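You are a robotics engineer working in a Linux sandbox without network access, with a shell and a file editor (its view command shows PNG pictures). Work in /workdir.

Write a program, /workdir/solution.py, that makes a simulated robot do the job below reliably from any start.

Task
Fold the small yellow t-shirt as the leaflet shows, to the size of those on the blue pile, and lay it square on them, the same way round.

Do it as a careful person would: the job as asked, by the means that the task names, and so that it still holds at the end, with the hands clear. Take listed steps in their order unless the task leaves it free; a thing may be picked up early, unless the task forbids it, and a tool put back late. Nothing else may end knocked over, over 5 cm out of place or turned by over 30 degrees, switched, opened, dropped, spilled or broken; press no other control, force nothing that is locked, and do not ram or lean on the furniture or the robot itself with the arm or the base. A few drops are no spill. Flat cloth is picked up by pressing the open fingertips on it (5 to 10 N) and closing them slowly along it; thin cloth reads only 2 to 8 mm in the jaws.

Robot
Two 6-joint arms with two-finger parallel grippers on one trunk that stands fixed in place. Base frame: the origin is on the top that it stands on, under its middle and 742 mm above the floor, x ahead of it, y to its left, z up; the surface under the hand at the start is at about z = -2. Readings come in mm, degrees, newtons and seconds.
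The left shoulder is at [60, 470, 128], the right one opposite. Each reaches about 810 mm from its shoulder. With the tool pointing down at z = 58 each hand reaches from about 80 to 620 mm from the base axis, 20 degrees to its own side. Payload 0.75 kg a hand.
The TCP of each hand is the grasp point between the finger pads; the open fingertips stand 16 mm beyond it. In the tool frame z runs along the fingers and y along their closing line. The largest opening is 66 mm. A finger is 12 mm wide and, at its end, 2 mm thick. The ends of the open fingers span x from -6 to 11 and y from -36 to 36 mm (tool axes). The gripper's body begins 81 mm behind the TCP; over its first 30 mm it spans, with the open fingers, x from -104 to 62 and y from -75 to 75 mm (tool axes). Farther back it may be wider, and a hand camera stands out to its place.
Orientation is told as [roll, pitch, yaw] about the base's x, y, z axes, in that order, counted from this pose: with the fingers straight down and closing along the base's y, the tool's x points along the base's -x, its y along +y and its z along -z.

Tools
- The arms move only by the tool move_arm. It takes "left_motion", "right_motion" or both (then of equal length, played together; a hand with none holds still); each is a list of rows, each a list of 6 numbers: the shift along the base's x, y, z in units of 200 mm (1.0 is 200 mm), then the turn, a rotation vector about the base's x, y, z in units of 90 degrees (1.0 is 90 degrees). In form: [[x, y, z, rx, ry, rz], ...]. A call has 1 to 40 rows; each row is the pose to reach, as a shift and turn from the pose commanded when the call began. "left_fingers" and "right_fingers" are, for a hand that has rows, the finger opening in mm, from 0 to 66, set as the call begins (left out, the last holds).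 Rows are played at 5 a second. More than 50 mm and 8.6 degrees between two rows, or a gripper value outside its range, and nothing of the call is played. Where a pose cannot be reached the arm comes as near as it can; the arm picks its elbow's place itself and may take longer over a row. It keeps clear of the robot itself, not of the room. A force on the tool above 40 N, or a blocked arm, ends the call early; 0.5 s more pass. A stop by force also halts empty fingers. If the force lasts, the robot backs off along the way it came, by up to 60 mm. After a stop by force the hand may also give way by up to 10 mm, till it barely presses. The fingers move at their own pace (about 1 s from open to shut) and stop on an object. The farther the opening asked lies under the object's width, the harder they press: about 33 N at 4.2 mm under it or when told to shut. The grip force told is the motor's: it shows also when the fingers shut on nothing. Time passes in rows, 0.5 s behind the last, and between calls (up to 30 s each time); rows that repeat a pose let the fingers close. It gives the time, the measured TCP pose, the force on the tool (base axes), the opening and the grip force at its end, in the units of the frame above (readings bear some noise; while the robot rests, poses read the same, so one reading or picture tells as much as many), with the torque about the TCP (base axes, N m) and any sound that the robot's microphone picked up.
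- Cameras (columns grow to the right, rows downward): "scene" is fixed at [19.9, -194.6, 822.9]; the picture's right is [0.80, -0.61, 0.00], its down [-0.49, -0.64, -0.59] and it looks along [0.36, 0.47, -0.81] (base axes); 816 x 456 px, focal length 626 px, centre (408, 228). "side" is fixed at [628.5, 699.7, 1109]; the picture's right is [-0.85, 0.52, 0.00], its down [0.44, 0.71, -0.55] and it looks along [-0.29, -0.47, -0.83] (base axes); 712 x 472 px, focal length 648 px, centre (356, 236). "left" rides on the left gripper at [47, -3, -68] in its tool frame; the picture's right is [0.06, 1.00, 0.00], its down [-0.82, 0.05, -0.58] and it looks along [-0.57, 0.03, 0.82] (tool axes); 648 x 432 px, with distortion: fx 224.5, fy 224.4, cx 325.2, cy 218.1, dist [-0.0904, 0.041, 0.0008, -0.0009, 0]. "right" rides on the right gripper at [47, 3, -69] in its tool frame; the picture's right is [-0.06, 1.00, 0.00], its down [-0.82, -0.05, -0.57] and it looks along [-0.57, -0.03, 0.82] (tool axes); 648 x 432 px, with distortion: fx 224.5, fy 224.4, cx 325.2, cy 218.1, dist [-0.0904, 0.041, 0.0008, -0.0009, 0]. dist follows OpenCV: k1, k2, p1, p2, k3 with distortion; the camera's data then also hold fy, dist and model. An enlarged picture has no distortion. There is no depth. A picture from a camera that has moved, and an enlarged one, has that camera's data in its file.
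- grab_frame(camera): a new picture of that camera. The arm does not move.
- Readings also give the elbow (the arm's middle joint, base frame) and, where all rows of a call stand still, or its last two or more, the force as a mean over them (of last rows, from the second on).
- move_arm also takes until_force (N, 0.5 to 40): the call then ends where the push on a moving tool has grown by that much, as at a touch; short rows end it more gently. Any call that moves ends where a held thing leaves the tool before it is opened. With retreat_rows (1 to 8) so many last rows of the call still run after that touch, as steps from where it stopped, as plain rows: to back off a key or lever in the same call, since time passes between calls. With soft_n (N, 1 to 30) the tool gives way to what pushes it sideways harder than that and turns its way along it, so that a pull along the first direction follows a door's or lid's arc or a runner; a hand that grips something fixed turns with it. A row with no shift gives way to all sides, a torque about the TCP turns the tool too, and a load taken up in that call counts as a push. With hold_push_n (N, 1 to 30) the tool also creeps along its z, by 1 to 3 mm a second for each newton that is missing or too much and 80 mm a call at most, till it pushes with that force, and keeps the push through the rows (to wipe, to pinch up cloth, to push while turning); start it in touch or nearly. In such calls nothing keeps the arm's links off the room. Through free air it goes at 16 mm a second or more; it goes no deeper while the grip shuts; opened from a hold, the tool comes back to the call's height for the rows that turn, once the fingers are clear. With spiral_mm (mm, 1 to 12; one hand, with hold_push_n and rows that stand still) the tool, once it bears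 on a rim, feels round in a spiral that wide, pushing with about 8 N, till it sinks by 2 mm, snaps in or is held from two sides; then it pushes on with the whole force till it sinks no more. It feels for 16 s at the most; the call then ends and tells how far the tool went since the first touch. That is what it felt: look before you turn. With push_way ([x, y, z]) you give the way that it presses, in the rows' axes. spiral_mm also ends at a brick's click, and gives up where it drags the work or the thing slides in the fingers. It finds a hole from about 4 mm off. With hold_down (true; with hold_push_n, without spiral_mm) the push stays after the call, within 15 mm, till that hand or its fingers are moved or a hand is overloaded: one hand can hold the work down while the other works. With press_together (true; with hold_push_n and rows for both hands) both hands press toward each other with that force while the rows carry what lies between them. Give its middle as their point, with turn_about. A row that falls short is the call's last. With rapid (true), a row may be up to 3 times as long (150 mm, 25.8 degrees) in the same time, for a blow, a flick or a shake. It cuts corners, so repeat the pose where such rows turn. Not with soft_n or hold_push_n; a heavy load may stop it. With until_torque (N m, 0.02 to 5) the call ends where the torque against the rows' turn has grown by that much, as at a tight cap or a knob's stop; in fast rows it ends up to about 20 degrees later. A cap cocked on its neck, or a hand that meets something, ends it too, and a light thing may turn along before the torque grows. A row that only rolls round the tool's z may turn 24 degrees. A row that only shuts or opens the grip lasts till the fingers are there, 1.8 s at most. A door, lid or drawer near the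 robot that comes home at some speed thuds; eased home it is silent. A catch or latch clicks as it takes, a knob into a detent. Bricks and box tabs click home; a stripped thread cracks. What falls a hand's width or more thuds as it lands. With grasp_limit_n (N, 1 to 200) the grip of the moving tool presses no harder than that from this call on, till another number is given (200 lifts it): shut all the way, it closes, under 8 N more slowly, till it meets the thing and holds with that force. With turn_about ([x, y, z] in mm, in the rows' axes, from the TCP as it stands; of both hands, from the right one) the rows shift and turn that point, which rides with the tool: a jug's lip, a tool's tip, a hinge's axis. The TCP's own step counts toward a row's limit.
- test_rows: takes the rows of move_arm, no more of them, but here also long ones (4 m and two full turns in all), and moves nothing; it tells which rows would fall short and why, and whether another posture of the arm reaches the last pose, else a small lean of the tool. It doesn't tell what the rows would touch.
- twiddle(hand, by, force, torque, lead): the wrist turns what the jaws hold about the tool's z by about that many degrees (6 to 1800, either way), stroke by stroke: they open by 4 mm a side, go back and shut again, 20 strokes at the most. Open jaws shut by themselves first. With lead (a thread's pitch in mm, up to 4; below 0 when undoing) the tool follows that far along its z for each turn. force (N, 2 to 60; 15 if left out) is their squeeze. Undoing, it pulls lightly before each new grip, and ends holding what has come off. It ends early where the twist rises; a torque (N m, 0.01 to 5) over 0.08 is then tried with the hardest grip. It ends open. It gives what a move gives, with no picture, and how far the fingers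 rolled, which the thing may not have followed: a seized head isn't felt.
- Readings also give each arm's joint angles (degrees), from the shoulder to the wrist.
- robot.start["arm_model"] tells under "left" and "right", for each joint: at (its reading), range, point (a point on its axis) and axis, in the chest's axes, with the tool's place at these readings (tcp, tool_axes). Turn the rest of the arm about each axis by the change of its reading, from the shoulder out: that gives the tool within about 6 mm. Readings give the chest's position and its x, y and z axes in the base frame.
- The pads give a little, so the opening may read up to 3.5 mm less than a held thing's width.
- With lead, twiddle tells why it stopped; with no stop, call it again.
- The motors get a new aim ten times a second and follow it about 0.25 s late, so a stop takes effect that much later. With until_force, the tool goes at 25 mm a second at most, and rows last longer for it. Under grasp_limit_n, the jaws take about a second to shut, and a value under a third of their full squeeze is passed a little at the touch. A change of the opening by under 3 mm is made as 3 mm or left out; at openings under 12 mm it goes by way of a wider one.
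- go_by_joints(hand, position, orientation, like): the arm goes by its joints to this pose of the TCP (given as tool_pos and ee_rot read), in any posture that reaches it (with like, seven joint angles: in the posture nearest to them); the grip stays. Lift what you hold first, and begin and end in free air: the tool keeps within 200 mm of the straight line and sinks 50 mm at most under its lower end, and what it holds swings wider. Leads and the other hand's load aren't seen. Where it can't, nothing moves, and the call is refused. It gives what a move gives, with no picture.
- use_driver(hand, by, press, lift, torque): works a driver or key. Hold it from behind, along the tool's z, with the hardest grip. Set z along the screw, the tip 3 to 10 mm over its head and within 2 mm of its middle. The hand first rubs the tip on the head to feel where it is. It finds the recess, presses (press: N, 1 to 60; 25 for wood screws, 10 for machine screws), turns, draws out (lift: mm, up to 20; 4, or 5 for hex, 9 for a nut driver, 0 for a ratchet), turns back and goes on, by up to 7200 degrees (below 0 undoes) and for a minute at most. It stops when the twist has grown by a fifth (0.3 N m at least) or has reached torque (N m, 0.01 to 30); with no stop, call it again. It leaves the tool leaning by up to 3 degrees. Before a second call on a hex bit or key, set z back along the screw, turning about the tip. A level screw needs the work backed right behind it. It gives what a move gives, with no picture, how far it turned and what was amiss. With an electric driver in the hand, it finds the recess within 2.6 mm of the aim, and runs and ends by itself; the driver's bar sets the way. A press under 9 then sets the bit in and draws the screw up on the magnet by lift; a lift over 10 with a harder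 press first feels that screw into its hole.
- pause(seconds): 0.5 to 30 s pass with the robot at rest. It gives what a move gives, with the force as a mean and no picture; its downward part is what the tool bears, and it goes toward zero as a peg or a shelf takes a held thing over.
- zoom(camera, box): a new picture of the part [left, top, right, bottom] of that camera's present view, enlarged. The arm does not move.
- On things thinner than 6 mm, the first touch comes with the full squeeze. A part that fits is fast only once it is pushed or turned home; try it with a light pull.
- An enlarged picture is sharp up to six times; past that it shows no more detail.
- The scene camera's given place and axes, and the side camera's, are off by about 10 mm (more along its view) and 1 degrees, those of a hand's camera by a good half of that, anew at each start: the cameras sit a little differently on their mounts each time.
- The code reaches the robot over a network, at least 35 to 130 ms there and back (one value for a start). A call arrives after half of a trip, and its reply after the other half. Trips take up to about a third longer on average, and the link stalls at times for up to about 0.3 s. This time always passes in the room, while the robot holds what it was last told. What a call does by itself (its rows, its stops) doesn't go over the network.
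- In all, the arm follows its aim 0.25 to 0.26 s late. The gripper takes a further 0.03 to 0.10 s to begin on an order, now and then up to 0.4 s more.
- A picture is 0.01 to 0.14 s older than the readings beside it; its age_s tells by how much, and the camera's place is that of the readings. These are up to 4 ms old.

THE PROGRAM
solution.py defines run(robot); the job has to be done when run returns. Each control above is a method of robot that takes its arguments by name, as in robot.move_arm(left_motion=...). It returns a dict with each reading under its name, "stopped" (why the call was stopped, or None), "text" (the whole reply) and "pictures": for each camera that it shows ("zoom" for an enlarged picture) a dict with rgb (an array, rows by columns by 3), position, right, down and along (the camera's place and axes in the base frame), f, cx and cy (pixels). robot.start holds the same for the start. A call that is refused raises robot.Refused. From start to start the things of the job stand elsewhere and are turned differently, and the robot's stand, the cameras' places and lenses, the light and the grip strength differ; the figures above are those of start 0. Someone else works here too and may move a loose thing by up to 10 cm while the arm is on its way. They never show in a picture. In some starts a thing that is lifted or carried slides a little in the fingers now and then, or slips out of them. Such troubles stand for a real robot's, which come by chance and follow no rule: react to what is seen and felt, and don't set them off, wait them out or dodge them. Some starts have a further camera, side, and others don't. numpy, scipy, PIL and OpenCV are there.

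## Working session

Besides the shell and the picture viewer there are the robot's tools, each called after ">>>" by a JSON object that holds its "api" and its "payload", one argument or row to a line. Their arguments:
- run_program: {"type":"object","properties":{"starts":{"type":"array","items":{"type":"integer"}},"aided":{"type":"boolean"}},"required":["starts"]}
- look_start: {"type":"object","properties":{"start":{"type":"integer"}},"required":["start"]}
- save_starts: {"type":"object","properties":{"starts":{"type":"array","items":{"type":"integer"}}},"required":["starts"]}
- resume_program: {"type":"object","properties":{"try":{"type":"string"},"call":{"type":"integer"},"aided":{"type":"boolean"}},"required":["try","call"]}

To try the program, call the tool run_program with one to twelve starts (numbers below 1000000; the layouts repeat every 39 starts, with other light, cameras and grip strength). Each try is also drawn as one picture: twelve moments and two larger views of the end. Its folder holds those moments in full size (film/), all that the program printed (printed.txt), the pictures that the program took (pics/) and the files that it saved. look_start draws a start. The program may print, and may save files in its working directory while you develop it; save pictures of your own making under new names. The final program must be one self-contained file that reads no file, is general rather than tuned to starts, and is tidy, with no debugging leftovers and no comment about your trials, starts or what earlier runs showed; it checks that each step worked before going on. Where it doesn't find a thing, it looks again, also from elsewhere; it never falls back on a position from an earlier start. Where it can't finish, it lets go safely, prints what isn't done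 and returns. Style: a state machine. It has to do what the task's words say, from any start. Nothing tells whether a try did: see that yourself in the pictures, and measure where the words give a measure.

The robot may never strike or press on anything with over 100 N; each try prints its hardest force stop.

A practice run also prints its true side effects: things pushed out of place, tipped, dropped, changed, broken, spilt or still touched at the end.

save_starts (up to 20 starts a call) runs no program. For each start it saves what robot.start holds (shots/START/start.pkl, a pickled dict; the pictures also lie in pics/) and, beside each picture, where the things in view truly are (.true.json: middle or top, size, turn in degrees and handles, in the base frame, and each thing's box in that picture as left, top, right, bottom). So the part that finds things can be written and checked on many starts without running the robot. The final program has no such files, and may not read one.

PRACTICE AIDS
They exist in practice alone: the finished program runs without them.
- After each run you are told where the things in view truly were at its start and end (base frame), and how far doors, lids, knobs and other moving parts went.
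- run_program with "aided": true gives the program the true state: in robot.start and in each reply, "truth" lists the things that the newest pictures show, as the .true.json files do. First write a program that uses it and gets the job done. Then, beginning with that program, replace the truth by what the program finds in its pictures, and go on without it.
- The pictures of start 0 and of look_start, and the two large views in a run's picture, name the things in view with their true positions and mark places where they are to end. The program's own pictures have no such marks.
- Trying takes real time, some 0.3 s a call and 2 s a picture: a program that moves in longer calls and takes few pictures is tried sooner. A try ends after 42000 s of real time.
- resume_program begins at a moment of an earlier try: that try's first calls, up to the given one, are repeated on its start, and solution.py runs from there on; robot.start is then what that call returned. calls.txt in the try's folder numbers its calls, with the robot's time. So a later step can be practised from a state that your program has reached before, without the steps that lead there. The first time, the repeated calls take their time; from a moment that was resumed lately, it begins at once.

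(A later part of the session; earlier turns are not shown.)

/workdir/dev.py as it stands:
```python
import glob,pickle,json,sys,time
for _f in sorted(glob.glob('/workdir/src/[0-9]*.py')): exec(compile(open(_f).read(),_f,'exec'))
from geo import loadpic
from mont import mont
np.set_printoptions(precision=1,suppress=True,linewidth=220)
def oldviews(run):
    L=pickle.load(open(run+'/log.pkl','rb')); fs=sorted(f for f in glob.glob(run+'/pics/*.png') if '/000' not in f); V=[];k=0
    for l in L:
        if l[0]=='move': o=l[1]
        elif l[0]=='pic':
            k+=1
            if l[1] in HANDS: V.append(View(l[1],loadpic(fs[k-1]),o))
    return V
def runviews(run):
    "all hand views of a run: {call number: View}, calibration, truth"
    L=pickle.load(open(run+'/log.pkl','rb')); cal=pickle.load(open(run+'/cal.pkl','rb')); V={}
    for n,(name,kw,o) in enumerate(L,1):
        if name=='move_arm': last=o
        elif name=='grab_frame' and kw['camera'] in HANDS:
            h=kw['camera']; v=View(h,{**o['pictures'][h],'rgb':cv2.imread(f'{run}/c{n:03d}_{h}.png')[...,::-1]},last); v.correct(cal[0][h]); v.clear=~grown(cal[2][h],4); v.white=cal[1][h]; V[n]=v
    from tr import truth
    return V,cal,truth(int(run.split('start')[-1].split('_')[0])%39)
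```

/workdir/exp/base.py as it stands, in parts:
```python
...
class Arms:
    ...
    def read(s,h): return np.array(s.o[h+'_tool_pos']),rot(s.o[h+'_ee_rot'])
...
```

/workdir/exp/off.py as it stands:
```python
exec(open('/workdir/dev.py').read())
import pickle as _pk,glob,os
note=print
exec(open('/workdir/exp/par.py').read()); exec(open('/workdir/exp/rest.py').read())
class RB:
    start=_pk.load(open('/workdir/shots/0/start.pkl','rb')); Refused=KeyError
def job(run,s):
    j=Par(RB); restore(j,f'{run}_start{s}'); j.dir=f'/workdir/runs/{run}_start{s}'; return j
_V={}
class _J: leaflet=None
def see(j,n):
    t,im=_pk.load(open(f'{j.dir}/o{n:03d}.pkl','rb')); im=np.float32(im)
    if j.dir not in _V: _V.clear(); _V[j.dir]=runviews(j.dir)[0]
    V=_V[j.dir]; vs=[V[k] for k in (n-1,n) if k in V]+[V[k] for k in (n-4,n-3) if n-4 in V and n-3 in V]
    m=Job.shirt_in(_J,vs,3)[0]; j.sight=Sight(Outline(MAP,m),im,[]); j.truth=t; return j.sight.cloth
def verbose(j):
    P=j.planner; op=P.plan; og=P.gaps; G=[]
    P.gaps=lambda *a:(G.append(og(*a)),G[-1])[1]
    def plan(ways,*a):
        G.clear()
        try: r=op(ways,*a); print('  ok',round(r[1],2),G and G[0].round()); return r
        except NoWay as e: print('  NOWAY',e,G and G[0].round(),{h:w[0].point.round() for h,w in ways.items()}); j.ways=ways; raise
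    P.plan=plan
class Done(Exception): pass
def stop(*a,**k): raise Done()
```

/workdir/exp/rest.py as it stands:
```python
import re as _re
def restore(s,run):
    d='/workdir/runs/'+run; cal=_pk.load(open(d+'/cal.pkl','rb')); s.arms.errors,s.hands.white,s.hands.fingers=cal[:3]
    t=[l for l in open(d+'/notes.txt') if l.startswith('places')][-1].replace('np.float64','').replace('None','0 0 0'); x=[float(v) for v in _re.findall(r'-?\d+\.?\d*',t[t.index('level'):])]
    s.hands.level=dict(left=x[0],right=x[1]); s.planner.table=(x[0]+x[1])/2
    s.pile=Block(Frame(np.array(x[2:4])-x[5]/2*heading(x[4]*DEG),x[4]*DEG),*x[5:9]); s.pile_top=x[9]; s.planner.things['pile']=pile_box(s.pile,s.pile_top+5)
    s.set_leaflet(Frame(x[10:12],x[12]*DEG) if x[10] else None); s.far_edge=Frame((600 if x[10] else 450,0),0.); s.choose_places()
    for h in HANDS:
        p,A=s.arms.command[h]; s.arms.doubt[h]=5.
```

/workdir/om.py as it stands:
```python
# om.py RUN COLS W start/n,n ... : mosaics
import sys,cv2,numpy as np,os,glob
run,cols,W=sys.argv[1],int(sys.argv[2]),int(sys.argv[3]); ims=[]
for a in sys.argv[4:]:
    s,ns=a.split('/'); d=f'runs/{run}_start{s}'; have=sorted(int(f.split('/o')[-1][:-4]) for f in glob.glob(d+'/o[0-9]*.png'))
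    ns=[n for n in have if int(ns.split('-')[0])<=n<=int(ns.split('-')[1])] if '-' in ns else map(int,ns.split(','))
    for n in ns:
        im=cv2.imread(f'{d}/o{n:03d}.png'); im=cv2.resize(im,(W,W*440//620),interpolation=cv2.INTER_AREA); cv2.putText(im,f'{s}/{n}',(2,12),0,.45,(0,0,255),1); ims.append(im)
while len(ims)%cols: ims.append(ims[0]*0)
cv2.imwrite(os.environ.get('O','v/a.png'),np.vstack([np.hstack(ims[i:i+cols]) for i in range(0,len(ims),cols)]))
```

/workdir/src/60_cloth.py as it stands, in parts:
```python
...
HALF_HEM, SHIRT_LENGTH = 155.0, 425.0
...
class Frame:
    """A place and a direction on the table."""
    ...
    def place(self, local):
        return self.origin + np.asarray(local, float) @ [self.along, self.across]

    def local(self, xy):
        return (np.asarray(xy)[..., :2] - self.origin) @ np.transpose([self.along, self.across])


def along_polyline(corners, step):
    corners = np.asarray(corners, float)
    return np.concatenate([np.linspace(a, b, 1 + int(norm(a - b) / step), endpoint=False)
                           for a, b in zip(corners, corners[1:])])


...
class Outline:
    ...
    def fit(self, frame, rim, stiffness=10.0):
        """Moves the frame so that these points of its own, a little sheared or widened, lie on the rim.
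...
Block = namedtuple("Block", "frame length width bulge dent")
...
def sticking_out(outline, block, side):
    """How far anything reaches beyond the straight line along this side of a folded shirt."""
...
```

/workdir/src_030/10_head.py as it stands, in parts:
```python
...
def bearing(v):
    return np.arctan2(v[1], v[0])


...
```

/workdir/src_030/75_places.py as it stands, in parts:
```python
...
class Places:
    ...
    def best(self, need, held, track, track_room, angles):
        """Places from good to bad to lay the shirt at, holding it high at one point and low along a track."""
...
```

```bash
cd /workdir; ls exp; tail -n 30 exp/e1[2345].py; cat exp/devjob.py exp/devtail.py; sed -n 180,202p runs/031_start1682/calls.txt; grep -A22 "BLOCK packet" runs/031_start1682/notes.txt | cut -c1-170
```

```text
b1.py
ba.py
ba2.py
ba3.py
base.py
body.pkl
c1.py
common.py
data.py
devjob.py
devjob0.py
devtail.py
e1.py
e10.py
e11.py
e12.py
e12t.py
e13.py
e14.py
e15.py
e16.py
e2.py
e3.py
e4.py
e5.py
e6.py
e7.py
e8.py
e9.py
f1.py
f2.py
f3.py
fing.py
first.py
fit.py
h3.pkl
h5.py
hemd.py
hemd2.py
hemd3.py
j5.py
k1.py
l1.py
l2.py
l3.py
l4.py
lag.py
lag2.py
laid.pkl
laid.py
lay.py
lf.py
lf2.py
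looks.pkl
n1.py
n2.py
n3.py
necks.pkl
off.py
par.py
r1.py
r2.py
r3.py
r4.py
rest.py
sag.py
sph.py
st1.py
t1.py
t2.py
t3.py
t4.py
t5.py
t6.py
t7.py
t8.py
==> exp/e12.py <==
STARTS=[1366,1369,1371,1376,1377,1385,1370,1388,1395,1372,1367,1382]
class Dev(Par):
    def __init__(s,r):
        global MOST_ROUNDS; MOST_ROUNDS=8
        Par.__init__(s,r); k=STARTS.index(START) if START in STARTS else 0
        s.END=[22,42][k%2]; s.BEYOND=[-2,-7][k%2]; s.SLOPE=[.1,.22][(k//2)%2]; s.HEM_SHORT=[58,66,62][k%3]
        note('NOTE end',s.END,'slope',s.SLOPE,'short',s.HEM_SHORT)
    def take_off(s): return s.finish
    def recover(s,state,t):
        n=Par.recover(s,state,t)
        if state.__name__ in('uncurl','square_up'): return s.check_pile
        return s.finish if state.__name__ in('check_pile','carry_to_pile') else None if state.__name__=='finish' else n

==> exp/e13.py <==
class Dev(Par):
    STEREO=True; CAP=400
    def late(s): return s.arms.reply['time']>s.CAP
    def assess(s):
        if s.steps[-1]==s.take_off: s.look_at_pile()
        if s.late(): s.look(); return s.finish
        return Par.assess(s)
    def check_pile(s):
        n=Par.check_pile(s)
        if n==s.finish and START%4==2: s.CAP=0; return s.take_off
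        return n

==> exp/e14.py <==
class Dev(Par):
    CAP=600
    def assess(s):
        if s.arms.reply['time']>s.CAP: s.look(); return s.finish
        return Par.assess(s)
    def check_pile(s):
        n=Par.check_pile(s); t=s.arms.reply['time']
        if n in(s.finish,s.take_off): return s.take_off if t<s.CAP-110 else s.finish
        return n

==> exp/e15.py <==
class Dev(Par):
    CAP=850
    def assess(s):
        if s.arms.reply['time']>s.CAP: s.look(); return s.finish
        return Par.assess(s)

class DevLog(Dev):
    def show(s,im):
        n=s.robot.n; cv2.imwrite(f'o{n:03d}.png',np.uint8(np.clip(im[::-1,::-1,::-1]*210,0,255))[30:470,40:-60]); keep(f'o{n:03d}',(s.robot.shirt(),np.float16(im)))
    def look(s,*a):
        c=Dev.look(s,*a); s.show(s.sight.image); return c
    def choose_places(s):
        Dev.choose_places(s); note('places',{k:(v[0].frame.origin,round(v[0].frame.angle/DEG),round(v[0].cost,1)) for k,v in s.places.items()},'level',s.hands.level,'pile',s.pile.frame.place((s.pile.length/2,0)),round(s.pile.frame.angle/DEG),np.array([*s.pile[1:],s.pile_top]),'leaflet',s.leaflet and (s.leaflet.origin,round(s.leaflet.angle/DEG)))
        keep('cal',(s.arms.errors,s.hands.white,s.hands.fingers,None))
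    def assess(s):
        n=Dev.assess(s); h,l=find_hem(s.sight.cloth); note('ROUND',s.rounds,'area',int(s.sight.cloth.area),'like',round(l,2),'len',h and h.local(s.sight.cloth.rim).max(0),'print',h and s.hem and s.print_shows(),'->',n.__name__); return n
    def recover(s,state,t):
        note('TROUBLE',state.__name__,t,_tb.format_exc().split('\n')[3:-2:2] if isinstance(t,NoWay) else ''); return Dev.recover(s,state,t)
def run(robot): DevLog(robot).run()

# ======== development only
import pickle as _pk, time as _tm, os as _os, sys as _sys, traceback as _tb
np.set_printoptions(precision=1,suppress=True,linewidth=220)
START=int(_os.getcwd().split('start')[-1].split('_')[0]) if 'start' in _os.getcwd() else 0
_LOG=[]
def note(*a):
    with open('notes.txt','a') as f: print(*a,file=f)
def keep(name,obj): _pk.dump(obj,open(name+'.pkl','wb'))
class Proxy:
    def __init__(s,r): s.r=r; s.start=r.start; s.Refused=r.Refused; s.t0=_tm.time(); s.truth=r.start.get('truth',[]); s.n=0
    def __getattr__(s,name):
        def call(**kw):
            o=getattr(s.r,name)(**kw); s.n+=1
            pics=o.get('pictures') or {}
            for c,p in pics.items(): cv2.imwrite(f'c{s.n:03d}_{c}.png',np.ascontiguousarray(p['rgb'][...,::-1]),[cv2.IMWRITE_PNG_COMPRESSION,1])
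            _LOG.append((name,kw,{**o,'pictures':{c:{k:v for k,v in p.items() if k!='rgb'} for c,p in pics.items()}}))
            if o.get('truth'): s.truth=o['truth']
            if name=='move_arm':
                hs=[h for h in HANDS if h+'_motion' in kw]
                note(f"#{s.n} {o['time']:.1f}s/{_tm.time()-s.t0:.0f} rows {len(kw[hs[0]+'_motion'])}",*[f"{h[0]}:{read_pose(o,h)[0].round().astype(int)} F{np.array(o[h+'_ft_force'])} w{o[h+'_gripper_width']}/{o[h+'_finger_force']:.0f}" for h in hs],(o['stopped'] or '')[:70])
                for l in o['text'].split('\n'):
                    if not any(k in l for k in('left_','right_','chest','time:','joints allow','stopped in')): note('   !!',l)
            elif pics: note(f'#{s.n} pic',*pics)
            return o
        return call
    def shirt(s):
        for t in s.truth:
            if 'yellow' in t['name']:
                note('  truth own',np.int_(t['own_corners']).tolist(),'neck',t['neck'],'open',t['lies_open'],'top',t['top_z'],{k:v for k,v in t.items() if k not in('own_corners','neck','lies_open','top_z','name','centre','corners','box')}); return t
_run=run
def run(robot):
    p=Proxy(robot)
    try: _run(p)
    except Exception: note(_tb.format_exc()); print(_tb.format_exc()[-90:])
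    finally: keep('log',_LOG)
180 265.6 s move_arm
181 266.5 s move_arm
182 269.5 s move_arm
183 269.6 s grab_frame
184 271.4 s move_arm
185 271.5 s grab_frame
186 271.6 s grab_frame
187 277.1 s move_arm
188 278.5 s move_arm
189 280.7 s move_arm
190 289.0 s move_arm
191 289.8 s move_arm
192 290.6 s move_arm
193 291.3 s move_arm
194 295.5 s move_arm
195 296.3 s move_arm
196 297.0 s move_arm
197 302.6 s move_arm
198 304.2 s move_arm
199 306.8 s move_arm
200 306.8 s grab_frame
201 309.9 s move_arm
202 311.3 s move_arm
BLOCK packet [326 108] 167.6 [234 180   3   6] carry_to_pile
#187 277.1s/1675 rows 11 l:[143 195  43] F[-0.8 -0.4  0.7] w66.0/0 r:[111  91  36] F[0.7 0.4 0.7] w66.0/0 
#188 278.5s/1696 rows 4 l:[141 188   5] F[-0.5  1.6 13.3] w65.6/0 r:[108  88   4] F[ 1.7 -8.8 16.6] w66.0/0 
#189 280.7s/1741 rows 1 l:[141 188   4] F[-0.2 -1.7  7.5] w7.6/28 r:[114  88   6] F[ 2.1  5.1 10. ] w7.6/23 
#190 289.0s/1901 rows 36 l:[-117 -100  170] F[-1.1 -3.2 -0.1] w7.2/28 r:[-145 -215  198] F[ 2.7  7.4 -2.5] w7.2/21 
#191 289.8s/1917 rows 1 l:[-122 -100  168] F[ -0.8 -17.7   1.4] w7.2/27 r:[-152 -218  196] F[ 3.6 10.9 -2.2] w7.2/20 
#192 290.6s/1931 rows 1 l:[-122  -97  167] F[ -2.5 -20.9   1.4] w7.2/28 
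#193 291.3s/1946 rows 1 l:[-122  -96  171] F[ -1.8 -17.4  -1.2] w7.2/28 r:[-154 -218  196] F[ 4.1 12.5 -2.3] w7.2/20 
#194 295.5s/2041 rows 18 l:[  51 -154   53] F[  0.  -15.2   3.4] w7.2/28 r:[  36 -272   72] F[-1.9 10.6  0.6] w7.2/21 
#195 296.3s/2059 rows 1 l:[  53 -153   54] F[-2.  -8.2  0.7] w7.2/28 r:[  35 -271   71] F[-1.  11.6  1.9] w7.2/20 
#196 297.0s/2077 rows 1 l:[  57 -154   61] F[-2.8 -6.5 -1.3] w7.2/28 r:[  35 -273   67] F[ 0.4 12.6  1.5] w7.2/20 
#197 302.6s/2164 rows 1 l:[  62 -152   60] F[-0.5 -1.8  0.1] w16.0/0 r:[  33 -279   65] F[0.3 1.  0.9] w16.0/0 
#198 304.2s/2184 rows 5 l:[ 116 -166  104] F[ 0.5  0.6 -1.9] w66.0/0 r:[  93 -286  124] F[-0.3  0.6 -1.3] w65.6/0 
#199 306.8s/2190 rows 10 l:[281 425 272] F[1.5 0.2 2.2] w66.0/0 r:[  -8 -212  345] F[ 2.1 -2.7 -2.7] w65.6/0 
#200 pic right
  truth own [[92, -166, 48], [79, -247, 49], [31, -240, 46], [9, -172, 44]] neck [99.0, -214.0, 46.0] open 0.25 top 84.0 {}
BLOCK laid [28  1] 3.4 [204 201   3   4] collar 0 [  -6 -200  -14] [  -5 -203  -13] [  -9 -217  -16] [58] uncurl
#201 309.9s/2195 rows 11 l:[  67 -140   67] F[ 0.5 -0.8  0.7] w12.4/0 r:[  46 -260   84] F[ 0.2 -0.3  0.9] w12.0/0 
#202 311.3s/2214 rows 4 l:[  69 -153   48] F[-0.1  7.3 14.8] w12.0/0 r:[  44 -258   46] F[ 0.2 -3.8 11.2] w12.0/0 
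#203 312.5s/2235 rows 3 l:[  95 -157   52] F[-0.6  9.9 15.3] w65.6/0 r:[  63 -272   50] F[-2.1  0.4 13.7] w65.6/0 
#204 313.6s/2251 rows 3 l:[ 112 -155   87] F[-0.7  3.6 -0.7] w65.6/0 r:[  81 -283  109] F[-0.1  0.5 -1.9] w66.0/0 
#205 316.2s/2256 rows 10 l:[277 423 263] F[ 1.5 -0.7  1.1] w65.6/0 r:[ -10 -205  338] F[ 1.  -2.8 -3. ] w66.0/0 
#206 pic right
```

```bash
cd /workdir; cat src/45_plan.py src/50_arms.py
```

```text
# ---------------------------------------------------------------- planning the hands' ways

class Trouble(Exception):
    """A step did not go as planned."""


class NoWay(Trouble):
    """The arms cannot do this without leaving their reach or touching something."""


Box = namedtuple("Box", "middle axes half")
ROBOT_PARTS = [Box(np.array([0, 0, 40.0]), spin(2, angle), (57, 24, 50))
               for angle in np.arange(4) * np.pi / 4]
MAST = Box(np.array([-307, 0, 403.0]), spin(1, -0.29), (232, 36, 400))
ROBOT_PARTS += [MAST]
ROBOT_PARTS += [Box(np.array([0, 472 * side, 0]), np.eye(3), (160, 110, 18)) for side in (1, -1)]
ROBOT_PARTS += [Box(np.array([0, 472 * side, 0]), np.eye(3), (135, 88, 160)) for side in (1, -1)]
OFF_SHOULDER = np.array([147] * 2 + [122] * 4 + [109] * 8 + [0] * 5)

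# A stop on a hand's way: the fingertips' place, the yaw wanted there (up to half turns), how much
# that yaw matters, whether both fingertips have to touch, the lean wanted (a level vector), and the
# slope of what they touch (a level vector, uphill).
Stop = namedtuple("Stop", "point yaw strict level lean slope", defaults=(1.0, False, (0.0, 0.0), (0.0, 0.0)))

# The tool's attitudes to choose from: its turn from the yaw wanted, its cant about the jaws' closing
# line, and its pitch about the ridge of cloth between them.
TURNS, CANTS, PITCHES = DEG * np.array(list(itertools.product(
    range(0, 360, 15), (-95, -80, -66, -54, -44, -36, -28, -20, -10, 0, 10, 20, 28, 36, 44, 54, 66, 80, 95),
    (-75, -51, -34, -17, 0, 17, 34, 51, 75)))).T
ATTITUDES = spin(2, TURNS) @ spin(0, PITCHES) @ spin(1, -CANTS) @ FINGERS_DOWN


def box_distance(box, points):
    outside = abs((points - box.middle) @ box.axes) - box.half
    return norm(np.maximum(outside, 0)) + np.minimum(outside.max(-1), 0)


def elbow_in(q):
    """How far the elbow is from sticking out over the robot's side, where the room is not seen."""
    return 0.2 + np.sin(q[..., 1]) * abs(np.sin(q[..., 0]))


def joint_room(q):
    """How far the joints are from their limits, and the wrist from the swivel's axis, over which the arm flips."""
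    off_axis = np.sin(q[..., 1]) + np.sin(q[..., 1] + q[..., 2]) - 0.2
    return np.minimum.reduce([np.minimum(q - JOINT_LOW, JOINT_HIGH - q).min(-1), elbow_in(q), off_axis])


def tucked(q):
    """These joints with the upper arm leaning back no farther than keeps the elbow in."""
    less = max(0.0, -np.arcsin(0.19 / max(0.19, abs(np.sin(q[0])))) - q[1])
    return np.maximum(q + less * np.array([0, 1, -1, 0, 0, 0]), JOINT_LOW)


def crowding(gap):
    return np.maximum(0, 1 - gap / 22) ** 2 + 50 * (gap < 2)


def leaning_in(stop, other):
    """Hands that work close together point toward each other, to keep their bodies apart."""
    toward = (other.point - stop.point)[:2]
    return stop._replace(lean=stop.lean + 0.35 * unit(toward) * (norm(toward) < 190))


class Planner:
    """Chooses the tools' axes along the fingertips' ways, clear of the room and of each other."""

    def __init__(self):
        self.table, self.things, self.swivel_offset = 0.0, {}, dict.fromkeys(HANDS, 0.0)

    def mast_as_read(self, hand):
        """The robot keeps clear of its mast by the joints' readings, which may put the mast farther ahead."""
        return MAST._replace(middle=MAST.middle + [max(0.0, SHOULDER[hand][1] * self.swivel_offset[hand]), 0, 0])

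    def clearance(self, hand, balls):
        balls, radii = balls[..., :-4, :], RADII[:-4]
        soft = balls[..., 2] - self.table + 8
        hard = norm(balls - SHOULDER[hand]) - OFF_SHOULDER
        low, high = balls.reshape(-1, 3).min(0), balls.reshape(-1, 3).max(0)
        parts = [self.mast_as_read(hand) if box is MAST else box for box in ROBOT_PARTS]
        for name, box in [*enumerate(parts), *self.things.items()]:
            if box_distance(box, (low + high) / 2) > norm(high - low) / 2 + 70:
                continue
            if name == "pile":
                soft = np.minimum(soft, box_distance(box, balls))
            else:
                hard = np.minimum(hard, box_distance(box, balls))
        soft[..., :2] += 25
        return (np.minimum(soft, hard) - radii).min(-1)

    def choices(self, hand, stop, opening, most=220):
        """The joints, balls, costs and twists of the best postures at a stop."""
        axes = turn(at_height(-normal(stop.slope), 0.0)) @ spin(2, stop.yaw) @ ATTITUDES
        q = inverse(hand, stop.point, axes)
        room = joint_room(q)
        if stop.level:
            above = inverse(hand, stop.point + 50 * UP, axes)
            usable = (PITCHES == 0) & (abs(CANTS) < 45 * DEG) & (abs(above - q).max(-1) < 0.8)
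            room = np.where(usable, np.minimum(room, joint_room(above)), -1)
        ridge = heading(stop.yaw + TURNS)
        cost = (stop.strict * (wrap(2 * TURNS) / 2) ** 2 + 0.6 * (CANTS - stop.lean @ ridge) ** 2
                + 0.6 * np.clip(stop.strict, 1, 3) * (PITCHES - stop.lean @ normal(ridge)) ** 2
                + np.maximum(0, 1 - room / 0.12) ** 2 + 0.03 * q[:, 3] ** 2)
        best = np.flatnonzero(room > 0)
        best = best[np.argsort(cost[best])[:4 * most]]
        if len(best) == 0:
            raise NoWay("out of the %s hand's reach" % hand)
        balls = body(hand, q[best], opening)
        gap = self.clearance(hand, balls)
        cost = cost[best] + crowding(gap) + 100 * stop.level * (gap < -2)
        kept = np.argsort(cost)[:most]
        twist = 0.6 * min(stop.strict, 3) * CANTS + 12 * (np.cos(TURNS + 0.01) < 0)
        return q[best[kept]], balls[kept], cost[kept], twist[best[kept]]

    @staticmethod
    def cheapest(choices, others, start):
        """The cost, joints and balls of the smoothest cheap chain through the choices."""
        total, before, trail = np.zeros(1), None if start is None else start[None], []
        for k, (q, balls, cost, twist) in enumerate(choices):
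            if others is not None:
                gap = gap_between(balls, others[k])
                cost = cost + crowding(gap) + 8 * np.clip(1 - gap / 18, 0, 0.7) ** 2
            change = total[None] + (0 if before is None else ((q[:, None] - before) ** 2).sum(-1) ** 1.5)
            if k:
                change = change + abs(twist[:, None] - choices[k - 1][3])
            trail.append(np.broadcast_to(change.argmin(1), len(q)))
            total, before = cost + change.min(1), q
        picks = [total.argmin()]
        for back in trail[:0:-1]:
            picks.insert(0, back[picks[0]])
        return total.min(), *(np.array([c[part][k] for c, k in zip(choices, picks)]) for part in (0, 1))

    def plan(self, ways, starts, standing, opening=40.0):
        """Joint paths through the stops of one or both hands, and their cost for each stop.

        starts holds the joints of hands that go on from where they are; standing those of a hand at rest.
        """
        if len(ways) == 2:
            ways = {hand: [leaning_in(*pair) for pair in zip(way, ways[OTHER[hand]])] for hand, way in ways.items()}
        choices = {hand: [self.choices(hand, stop, opening) for stop in way] for hand, way in ways.items()}
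        best = (np.inf, None)
        for first in ways:
            second, count = OTHER[first], len(ways[first])
            others = [body(second, standing[second], OPEN)] * count if second in standing else None
            paths, costs = {}, {}
            for hand in [first, second, first] if second in ways else [first]:
                costs[hand], paths[hand], others = self.cheapest(choices[hand], others, starts.get(hand))
            best = min(best, (sum(costs.values()), paths), key=lambda found: found[0])
        if best[0] > 50 + count or count > 1 and self.gaps(
                {**{hand: np.array([q] * count) for hand, q in standing.items()}, **best[1]}, opening, 0).min() < -9:
            raise NoWay("no room for the hands")
        return best[1], best[0] / count

    def gaps(self, paths, opening, sag):
        """The least gaps along the paths: between the arms, and between each arm and the room."""
        balls = {hand: body(hand, np.linspace(path[:-1], path[1:], 10), opening) for hand, path in paths.items()}
        return np.array([gap_between(*balls.values()).min()]
                        + [self.clearance(hand, balls[hand] - sag * UP).min() for hand in HANDS])

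    def free_way(self, start, end):
        """Joint paths for both hands from start to end on which they touch nothing."""
        def gaps(paths):
            elbows = [elbow_in(np.linspace(path[:-1], path[1:], 6)).min() for path in paths.values()]
            return np.r_[self.gaps(paths, OPEN, 25), 35 + UPPER_ARM * np.array(elbows)]

        def raised(q):
            return tucked(np.r_[q[0], max(q[1] - 0.35, -1.0), q[2:]])

        def drawn_in(q):
            return tucked(np.r_[q[0], -0.6, 1.7, q[3:]])

        def swung_ahead(q):
            return raised(np.r_[0.6 * q[0], q[1:]])

        def detours(a, b):
            if a is b:
                return [[a] * 4]
            return [np.linspace(a, b, 4), [a, raised(a), raised(b), b], [a, a, a, b], [a, b, b, b],
                    [a, drawn_in(a), drawn_in(b), b], [a, swung_ahead(a), swung_ahead(b), b]]

        wanted = np.minimum(14, np.minimum(*(gaps({hand: np.array([q[hand]] * 2) for hand in HANDS})
                                             for q in (start, end))) - 3)
        options = sorted(itertools.product(*(enumerate(detours(start[hand], end[hand])) for hand in HANDS)),
                         key=lambda pair: pair[0][0] + pair[1][0])
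        chance = np.random.default_rng(0)
        for scatter, pair in itertools.product(np.linspace(0, 0.4, 12), options):
            paths = {hand: np.array(path) for hand, (_, path) in zip(HANDS, pair)}
            for hand, path in paths.items():
                if scatter and start[hand] is not end[hand]:
                    via = path[1:3] + chance.normal(0, scatter, (2, 6))
                    path[1:3] = np.where(joint_room(via)[:, None] > 0, via, path[1:3])
            if (gaps(paths) >= wanted).all():
                return paths
        raise NoWay("no free way")

# ---------------------------------------------------------------- moving the arms

def in_rows(paths, step, swing):
    """Poses along the hands' joint paths of equal length, no farther apart than step and swing."""
    rows = {hand: [] for hand in paths}
    for k in range(1, max(map(len, paths.values()))):
        for count in itertools.count(2):
            parts = {hand: forward(hand, np.linspace(path[k - 1], path[k], count))
                     for hand, path in paths.items()}
            if all(norm(np.diff(points, axis=0)).max() <= step
                   and norm(turn_between(axes[:-1], axes[1:])).max() <= swing
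                   for points, axes in parts.values()):
                break
        for hand, (points, axes) in parts.items():
            rows[hand] += zip(points[1:], axes[1:])
    return rows


class Arms:
    """Moves the hands to true poses, allowing for the offsets of the joints' readings."""

    def __init__(self, robot):
        self.robot, self.reply = robot, robot.start
        self.errors = {hand: np.zeros(len(ERROR_SPREAD)) for hand in HANDS}
        self.command = {hand: read_pose(self.reply, hand) for hand in HANDS}
        self.doubt = dict.fromkeys(HANDS, 0.2)

    def joints(self, hand):
        return inverse(hand, *self.command[hand]) + self.errors[hand][:6]

    def aim(self, hand):
        return forward(hand, self.joints(hand))

    def pose(self, hand):
        return forward(hand, inverse(hand, *read_pose(self.reply, hand)) + self.errors[hand][:6])

    def force(self, hand):
        return np.array(self.reply[hand + "_ft_force"])

    def opening(self, hand):
        return self.reply[hand + "_gripper_width"]

    def as_read(self, hand, q):
        """The readings that go with these joints, with the wrist kept off its stops."""
        offsets = self.errors[hand][:6]
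        near_stop = (abs(q - offsets)[3:] > WRIST_STOPS).any()
        return (shifted(hand, q, 0.0, offsets - PITCH_MARGIN) if near_stop else q) - offsets

    def play(self, paths, fingers=None, step=45.0, **options):
        """Plays a joint path for each hand named; returns None, or why it ended early."""
        rapid = step > 48
        paths = {hand: np.array([inverse(hand, *self.command[hand]), *(self.as_read(hand, q) for q in path)])
                 for hand, path in paths.items()}
        rows = in_rows(paths, step, (20 if rapid else 8.3) * DEG)
        if rapid:
            options["rapid"] = True
        for hand in rows:
            width = fingers.get(hand) if isinstance(fingers, dict) else fingers
            if width is not None:
                options[hand + "_fingers"] = float(width)
        for begin in range(0, max(map(len, rows.values())), 40):
            for hand, path in rows.items():
                point, axes = self.command[hand]
                options[hand + "_motion"] = [
                    np.r_[(p - point - TCP_TO_TIP * (a - axes)[:, 2]) / 200,
                          turn_between(axes, a) / (90 * DEG)].tolist()
                    for p, a in path[begin:begin + 40]]
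            self.reply = self.robot.move_arm(**options)
            fault, short = self.reply["stopped"], "out of reach" in self.reply["text"]
            for hand, path in rows.items():
                wanted, reached = path[:begin + 40][-1], read_pose(self.reply, hand)
                astray = norm(reached[0] - wanted[0]) > (30 if short else 50)
                self.command[hand] = wanted
                if short or astray or self.reply["stopped"]:
                    self.command[hand], self.doubt[hand] = reached, 2.0
                if astray:
                    fault = fault or "the %s hand did not get there" % hand
            if fault:
                return fault
        return None

    def pressed(self, hand, depth):
        """After the hand has crept to a force: its command lies about this far beyond where it stands."""
        point, axes = self.command[hand]
        beyond = (point - read_pose(self.reply, hand)[0]) @ axes[:, 2]
        self.command[hand] = point + (depth - beyond) * axes[:, 2], axes
        self.doubt[hand] += 0.8

    def hangs_free(self, hand):
        """In free air the hand stands about where its command is, which tells how far that has crept."""
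        (point, axes), (read_point, read_axes) = self.command[hand], read_pose(self.reply, hand)
        self.doubt[hand] = share = self.doubt[hand] / (1 + self.doubt[hand])
        self.command[hand] = point + share * (read_point - point), turn(share * turn_between(axes, read_axes)) @ axes

    def view(self, hand):
        view = View(hand, self.robot.grab_frame(camera=hand)["pictures"][hand], self.reply)
        view.correct(self.errors[hand])
        return view
```

```bash
cd /workdir; python3 om.py 031 5 340 1677/0-300 1685/0-300
```

```text
(no output)
```

View /workdir/v/a.png

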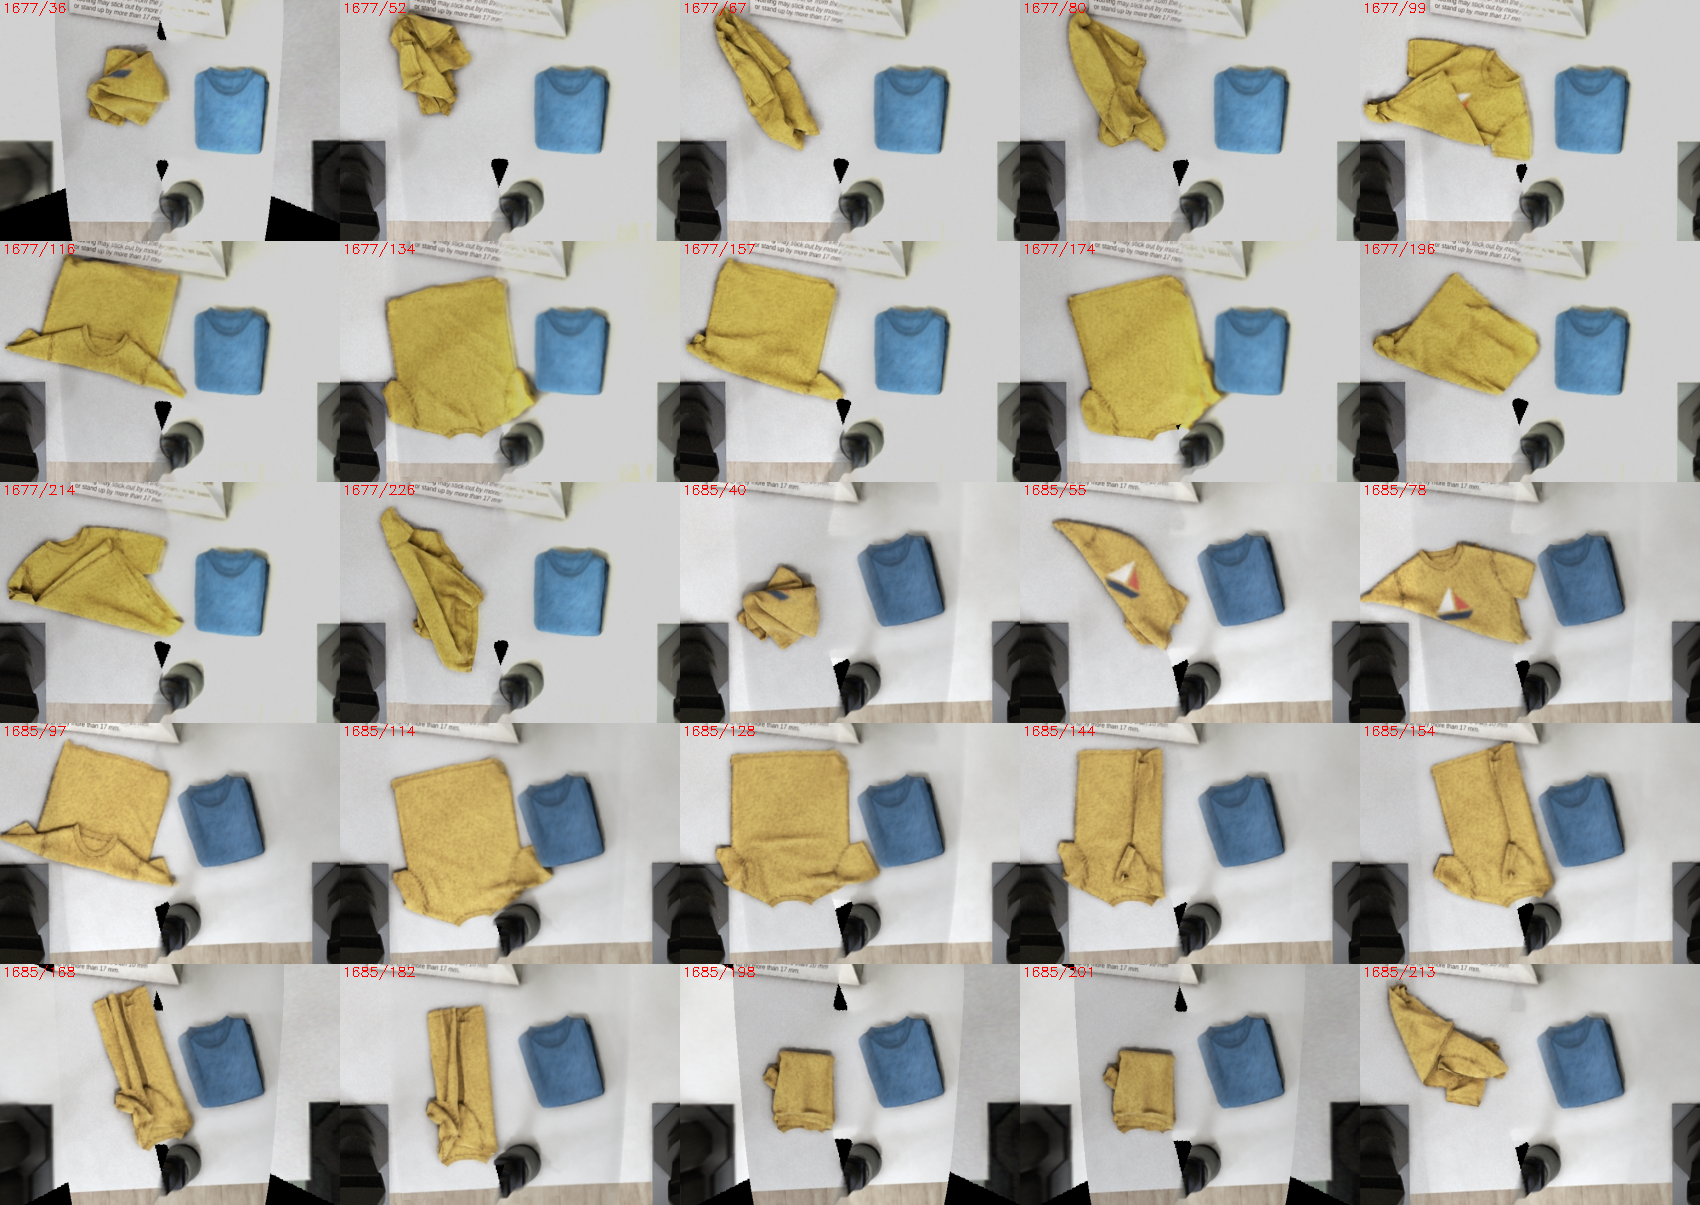

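```bash
cd /workdir; cat > /tmp/stick.py <<'E'
exec(open('/workdir/exp/off.py').read())
import re
rows=[]; ims=[]
for run in sys.argv[1:]:
  for d in sorted(glob.glob(f'runs/{run}_*')):
    if not os.path.exists(d+'/cal.pkl'): continue
    class j: dir=d
    n=0; cur=[]
    for l in open(d+'/notes.txt'):
        if l[0]=='#': n=int(l.split()[0][1:])
        if l.startswith('NOTE side'):
            sides=[int(x) for x in l.split('[')[1].split(']')[0].split()]
            try: c=see(j,n); t=j.truth
            except Exception: continue
            hemm=np.mean(t['own_corners'][:2],0)[:2]; ang=bearing(np.array(t['neck'][:2])-hemm)
            F=Frame(t['neck'][:2],ang); F=Frame(F.place((-415,0)),ang); best=None
            rim=[along_polyline([(0,-60),(0,60)],12)]
            for side in (1,-1):
                v,end=(88.5,380) if side in sides else (HALF_HEM+3,220); rim.append(along_polyline([(20,side*v),(end,side*v)],12))
            for da in (-.25,-.12,0,.12,.25):
                G=Frame(Frame(t['neck'][:2],ang+da).place((-415,0)),ang+da); G,dp=c.fit(G,np.concatenate(rim),1.0); m=np.minimum(abs(dp),15).mean()
                if best is None or m<best[0]: best=(m,G)
            F=best[1]; u,v=F.local(c.rim).T; k=np.argmax(sides[-1]*v)
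            try: so=sticking_out(c,Block(F,425,177,0,0),sides[-1])
            except Trouble: so=-1
            cur.append('%d:%d so %2d max %3d@%3d'%(n,len(sides),so,(sides[-1]*v).max(),u[k]))
        if (l.startswith('BLOCK packet') or l.startswith('ROUND')) and cur:
            print(run,d[14:],' | '.join(cur),'=>',l.split('] ')[1].split('[')[1]+' '+l.split()[-1] if l[0]=='B' else 'redo'); cur=[]
E
python3 /tmp/stick.py 025 026 027 028 031 > /tmp/stick.txt; wc -l /tmp/stick.txt; grep -E "so (1[0-9]|[2-9][0-9]| 9)|redo|assess" /tmp/stick.txt
```

```text
85 /tmp/stick.txt
025 1484 133:1 so  5 max  91@ 78 | 144:1 so  2 max  92@184 | 160:2 so 10 max  87@ 15 | 171:2 so  2 max  82@340 => 223 176   2   3 carry_to_pile
025 1484 380:1 so 24 max 106@  2 | 395:1 so 16 max 104@380 | 411:2 so  2 max  79@349 | 422:2 so  5 max  86@101 => 222 187  12  16 assess
025 1485 125:1 so  1 max  92@359 | 138:1 so  6 max  97@314 | 157:2 so 11 max  97@313 | 170:2 so 19 max 105@304 => 237 179  16   7 assess
025 1489 152:1 so  7 max  95@369 | 165:1 so 13 max  97@ 20 => redo
025 1489 252:1 so  8 max  93@385 | 265:1 so  5 max  90@387 | 285:2 so 61 max 167@304 | 304:2 so  5 max  85@244 | 311:2 so  3 max  85@363 => 248 169   4  11 assess
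025 1493 119:1 so  6 max  89@397 | 129:1 so 15 max  99@ 18 | 145:2 so  1 max  83@340 | 155:2 so  2 max  84@322 => 227 175   2   4 carry_to_pile
025 1493 349:1 so  1 max  78@354 | 359:1 so 13 max  89@ 27 | 373:2 so 10 max  82@297 => redo
025 1495 101:1 so  5 max  86@400 | 109:1 so  1 max  88@  3 | 123:2 so  9 max  94@388 => 232 180   2   3 carry_to_pile
025 1504 297:1 so  5 max  94@ 96 | 305:1 so  6 max  96@ 41 | 319:2 so  1 max  93@ 63 => redo
025 1516 99:1 so  3 max  90@411 | 110:1 so  3 max  88@347 | 126:2 so  4 max  86@367 => 210 174   2   4 assess
025 1520 141:1 so  2 max  87@354 | 151:1 so  2 max  86@344 | 167:2 so  4 max  93@401 | 177:2 so  5 max  94@394 => redo
026 1521 135:1 so  4 max  92@228 | 148:1 so  4 max  93@186 | 166:2 so 68 max 169@283 | 185:2 so  2 max  90@390 | 198:2 so  8 max  93@392 => 232 169  12   3 assess
026 1521 501:1 so  1 max  90@391 | 514:1 so  3 max  90@ 22 | 532:2 so 58 max 169@310 | 551:2 so  2 max  90@179 | 564:2 so  1 max  92@ 23 => 231 181   3   5 carry_to_pile
026 1523 125:1 so 10 max  98@400 | 140:1 so  3 max  91@379 | 159:2 so 16 max 103@384 | 170:2 so 13 max  93@367 => 229 179   9   4 assess
026 1528 154:1 so  7 max  96@372 | 168:1 so  2 max  88@140 | 188:2 so 32 max 128@332 | 206:2 so  3 max  87@233 | 219:2 so  2 max  89@364 => 222 185   5   4 carry_to_pile
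026 1529 124:1 so  2 max  90@363 | 135:1 so  2 max  88@354 | 151:2 so 33 max 123@309 | 163:2 so  5 max  90@366 | 170:2 so  7 max  95@392 => 229 178   3   3 carry_to_pile
026 1530 95:1 so  3 max  86@373 | 104:1 so 10 max  97@370 | 117:2 so 12 max  95@385 | 124:2 so  8 max  95@368 => 225 178  13   8 assess
026 1530 291:1 so 13 max  94@355 | 303:1 so 13 max  97@346 | 316:2 so  5 max  85@ 12 | 323:2 so  9 max  88@  9 => 219 182   7  10 carry_to_pile
026 1530 434:1 so  4 max  94@ 10 | 443:1 so  3 max  94@328 | 456:2 so 16 max  97@ 19 | 463:2 so 16 max  97@396 => 216 173   2   3 carry_to_pile
026 1536 276:1 so  2 max  90@383 | 291:1 so  4 max  92@363 | 310:2 so  2 max  77@332 | 323:2 so  1 max  78@363 => redo
026 1550 212:1 so  5 max  89@221 | 219:1 so  5 max  94@355 | 230:2 so  8 max  96@358 => redo
026 1550 394:1 so  6 max  88@386 | 401:1 so  7 max  90@366 | 413:2 so 17 max  95@ 32 => 229 180   3   2 carry_to_pile
026 1552 125:1 so  3 max  91@386 | 138:1 so  2 max  90@379 | 158:2 so 38 max 131@334 | 176:2 so  4 max  87@386 | 183:2 so  7 max  91@406 => redo
026 1558 121:1 so 26 max 110@354 | 138:1 so  2 max  84@223 | 151:1 so  3 max  88@144 | 170:2 so  4 max  91@168 | 184:2 so  3 max  92@390 => 251 185   3  22 assess
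026 1558 409:1 so 18 max 110@367 | 422:1 so 19 max 112@364 | 437:2 so 10 max  86@ 18 => 231 171  18  12 assess
027 1567 138:1 so  3 max  88@403 | 151:1 so  6 max  89@ 19 | 171:2 so  2 max  84@ 22 | 179:2 so 17 max  88@ 22 => 222 182   2   2 carry_to_pile
027 1567 414:1 so 13 max 106@372 | 427:1 so  5 max  90@379 | 445:2 so  9 max  93@359 | 459:2 so  4 max  92@325 | 466:2 so  4 max  99@380 => 233 183   2   5 carry_to_pile
027 1575 143:1 so  9 max  97@ 10 | 157:1 so  9 max  99@ 35 | 167:1 so 10 max 102@ 13 | 184:2 so 17 max 106@308 | 192:2 so 19 max 109@304 | 200:2 so 19 max 108@313 => 227 184  14   5 assess
027 1575 548:1 so  4 max  93@359 | 561:1 so  2 max  90@224 | 574:1 so  3 max  91@235 | 594:2 so  5 max  91@ -7 => redo
027 1585 135:1 so 12 max  96@394 | 146:1 so  5 max  92@403 | 162:2 so  2 max  86@ 90 | 172:2 so  2 max  86@120 => 232 176   4   4 carry_to_pile
027 1588 384:1 so  4 max  91@382 | 399:1 so  2 max  89@324 | 419:2 so 17 max 101@336 | 430:2 so  5 max  98@310 => 232 180   3   7 carry_to_pile
027 1591 167:1 so  3 max  91@370 | 180:1 so  2 max  87@220 | 201:2 so 40 max 137@304 | 218:2 so  2 max  89@358 => redo
027 1591 354:1 so  3 max  91@392 | 365:1 so  3 max  88@225 | 380:2 so 47 max 147@309 | 398:2 so  3 max  92@406 => redo
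027 1594 98:1 so  9 max 115@381 | 108:1 so  5 max  91@ 75 | 124:2 so  4 max  85@214 | 134:2 so  5 max  86@190 => 227 179   6  12 carry_to_pile
027 1594 485:1 so  3 max  93@402 | 496:1 so  4 max  92@386 | 508:2 so  3 max  89@398 => redo
027 1595 430:1 so  1 max  82@189 | 441:1 so  3 max  84@187 | 457:2 so 14 max  91@ 24 => 233 170   3   7 carry_to_pile
028 1599 426:1 so  1 max  89@103 | 436:1 so  8 max  91@174 | 452:2 so  3 max  94@349 | 460:2 so  4 max 104@356 => 230 192   3   9 assess
028 1615 137:1 so 13 max  95@ 34 | 148:1 so  3 max  88@ 97 | 165:2 so  4 max 100@367 | 177:2 so  4 max  91@372 => 225 180   4   4 carry_to_pile
028 1620 117:1 so  2 max  84@408 | 128:1 so  4 max  84@404 | 141:2 so  3 max  82@405 | 151:2 so  9 max  88@  5 => 232 165   2   5 carry_to_pile
028 1620 485:1 so  9 max  87@ 12 | 496:1 so 18 max  97@ 13 | 509:2 so  1 max  73@ 95 | 519:2 so 11 max  86@  6 => 228 162   2   3 carry_to_pile
028 1630 137:1 so  5 max  93@373 | 150:1 so  3 max  87@  4 | 171:2 so 23 max 115@283 | 188:2 so  2 max  93@374 | 201:2 so  4 max 101@390 | 214:2 so  2 max  93@383 => 225 178   4   3 carry_to_pile
028 1633 104:1 so 11 max  98@406 | 117:1 so  3 max  85@ 69 | 136:2 so  3 max  82@178 | 143:2 so 15 max 112@ 12 => 239 184  11   9 carry_to_pile
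028 1633 390:1 so  2 max  87@394 | 403:1 so  3 max  85@ 70 | 420:2 so  4 max  96@377 | 427:2 so  3 max  96@384 => 209 181   3   4 assess
031 1684 153:1 so  8 max  94@392 | 167:1 so  4 max  87@382 | 187:2 so  5 max  87@  9 | 200:2 so  3 max  85@389 | 208:2 so 10 max  91@378 => 232 178   2   2 carry_to_pile
031 1685 144:1 so  3 max  86@361 | 154:1 so  5 max  89@383 | 168:2 so 29 max 103@288 | 182:2 so 27 max 102@281 => 214 164  21  16 assess
031 1708 148:1 so  3 max  87@146 | 161:1 so  4 max  87@ 21 | 181:2 so 11 max  93@371 | 188:2 so 10 max  93@ 20 => 232 181   4  12 carry_to_pile
```

```bash
cd /workdir; cat ed.py; cat chain.py; cat fk.sh; cat src/10_head.py
```

```text
def sub(f,a,b):
    import glob
    f=glob.glob('/workdir/src/'+f+'*')[0] if f[0].isdigit() else f
    s=open(f).read(); assert s.count(a)==1,(f,a,s.count(a)); open(f,'w').write(s.replace(a,b))

def cut(f,a,b,new):
    import glob
    f=glob.glob('/workdir/src/'+f+'*')[0] if f[0].isdigit() else f
    s=open(f).read(); assert s.count(a)==1,(f,a,s.count(a)); i=s.index(a); j=s.index(b,i); open(f,'w').write(s[:i]+new+s[j:])
# plans the chain spread..carry in each layout with drawn outlines, no pictures
import sys; _a=sys.argv[1:]; __name__='y'; exec(open('exp/lay.py').read()); import traceback as tb
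def note(*a): pass
exec(open('exp/par.py').read()); Rot=Rotation
st=pickle.load(open('shots/0/start.pkl','rb')); sym=lambda T:np.r_[np.array(T),np.array(T)[::-1]*[1,-1]]
HF=np.array([(0,155),(245,155),(243,205),(318,252),(375,155),(425,50)]); H2=HALF_STRIP
class R:
    class Refused(Exception): pass
    start=st
    def __init__(s): s.o=dict(st,pictures={}); s.lim=0
    def move_arm(s,**kw):
        o=s.o=dict(s.o); o['stopped']=None
        for h in HANDS:
            if h+'_motion' in kw:
                p0=np.array(o[h+'_tool_pos']); r0=Rot.from_euler('xyz',o[h+'_ee_rot'],degrees=True)
                for r in np.array(kw[h+'_motion'])[-1:]:
                    o[h+'_tool_pos']=list(p0+200*r[:3]); o[h+'_ee_rot']=list((Rot.from_rotvec(r[3:]*np.pi/2)*r0).as_euler('xyz',degrees=True))
                P=read_pose(o,h)[0]; o[h+'_ft_force']=[0,0,12*(P[2]<s.job.ground(h,P))]
                if h+'_fingers' in kw: o[h+'_gripper_width']=max(3,kw[h+'_fingers'])
        return o
Arms.pressed=lambda *a:None
class C(Par):
    def look(s,*a): s.sight=Sight(Outline(MAP,MAP.fill(s.f.place(s.shape))),None,None); return s.sight.cloth
    def snap(s): s.tools.append([s.arms.pose(h)[1] for h in HANDS])
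    def pinch(s,p,o):
        r=Job.pinch(s,p,o); s.out+=' '+','.join('%s%d'%(h[0],wrap(2*(s.hands.ridge(h)-s.f.angle))/2/DEG) for h in p); return r
    def look_at_pile(s): pass
    def make_way(s,*a):
        r=Job.make_way(s,*a)
        if r: s.f=Frame(s.hem.origin+rng.normal(0,5,2),s.hem.angle+rng.normal(0,.03)); s.out+=' >(%d %d %d)'%(*s.f.origin,s.f.angle/DEG)
        return r
    def fold_over(s,p,c,f):
        Job.fold_over(s,p,c,f)
        if f is HEM_FOLD: s.shape=sym([(195,87),(408,87),(425,50)])
        else: s.half[-np.sign(c@s.f.across)]=H2; s.shape=np.r_[s.half[1],s.half[-1][::-1]*[1,-1]]
def make(n):
    pile,leaf,l2,P,room=setup(n,500); r=R(); j=r.job=C(r); j.planner.things=P.things; j.pile,j.pile_top,j.leaflet=pile,35,l2; j.hands.level=dict.fromkeys(HANDS,0.); j.out=''; j.tools=[]
    j.far_edge=Frame((600 if leaf else 455,0),0); j.choose_places(); old=j.hands.plan_anew
    j.arms.play({h:[parked(h)] for h in HANDS}); return j
def one(n):
    global j
    global rng; rng=np.random.default_rng(n)
    if scene(n%39)[0] is None: return
    j=make(n%39); g=j.places['flat'][0].frame; j.hem=j.f=Frame(g.origin+rng.normal(0,6,2),g.angle+rng.normal(0,.03)); j.out='%.1f'%j.places['flat'][0].cost; t=time.time()
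    try:
        j.shape=sym(HF); j.half={1:HF,-1:HF}; j.look(); j.hem=j.f; s=j.fold_side
        while s!=j.check_pile: s=s()
        pass
    except Trouble as e: j.out+=' !! %s %s'%(e,[f.name for f in tb.extract_tb(e.__traceback__)][1:])
    print(n,'%.0fs'%(time.time()-t),j.out,flush=True)
if _a:
    import multiprocessing as mp
    ns=list(range(39)) if _a==['all'] else list(map(int,_a)); k=int(__import__('os').fork()>0)
    for n in ns[k::2]: one(n)
    if k: __import__('os').wait()
#!/bin/bash
# dry runs, two at a time
printf '%s\n' "$@" | xargs -P2 -I{} sh -c 'OMP_NUM_THREADS=1 timeout 100 python3 fake.py {} 2>&1 | uniq | cut -c1-200 | tail -n 4 | sed "s/^/{}: /"'
"""Folds the yellow t-shirt as the leaflet shows and lays it on the blue pile.

Lengths are in mm and in the base frame, angles in radians unless a name says otherwise.
A pose is a pair (point between the fingertips, tool axes as columns).
"""
import contextlib
import itertools
from collections import namedtuple

import cv2
import numpy as np
from scipy import ndimage
from scipy.optimize import least_squares
from scipy.spatial.transform import Rotation
from scipy.stats import theilslopes

HANDS = ("left", "right")
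OTHER = {"left": "right", "right": "left"}
SIDE = {"left": 1.0, "right": -1.0}
UP = np.array([0.0, 0.0, 1.0])
DEG = np.pi / 180


# ---------------------------------------------------------------- small geometry

def norm(v):
    return np.linalg.norm(v, axis=-1)


def unit(v):
    v = np.asarray(v, float)
    return v / (norm(v)[..., None] + 1e-12)


def heading(angle):
    return np.array([np.cos(angle), np.sin(angle)])


def bearing(v):
    return np.arctan2(v[1], v[0])


def normal(v):
    return np.array([-v[1], v[0]])


def wrap(angle):
    return (angle + np.pi) % (2 * np.pi) - np.pi


def at_height(xy, z):
    xy = np.asarray(xy, float)[..., :2]
    return np.concatenate([xy, np.broadcast_to(z, xy.shape[:-1])[..., None]], -1)


def turn(vector):
    return Rotation.from_rotvec(vector).as_matrix()


def turn_between(first, second):
    return Rotation.from_matrix(second @ np.swapaxes(first, -1, -2)).as_rotvec()
```

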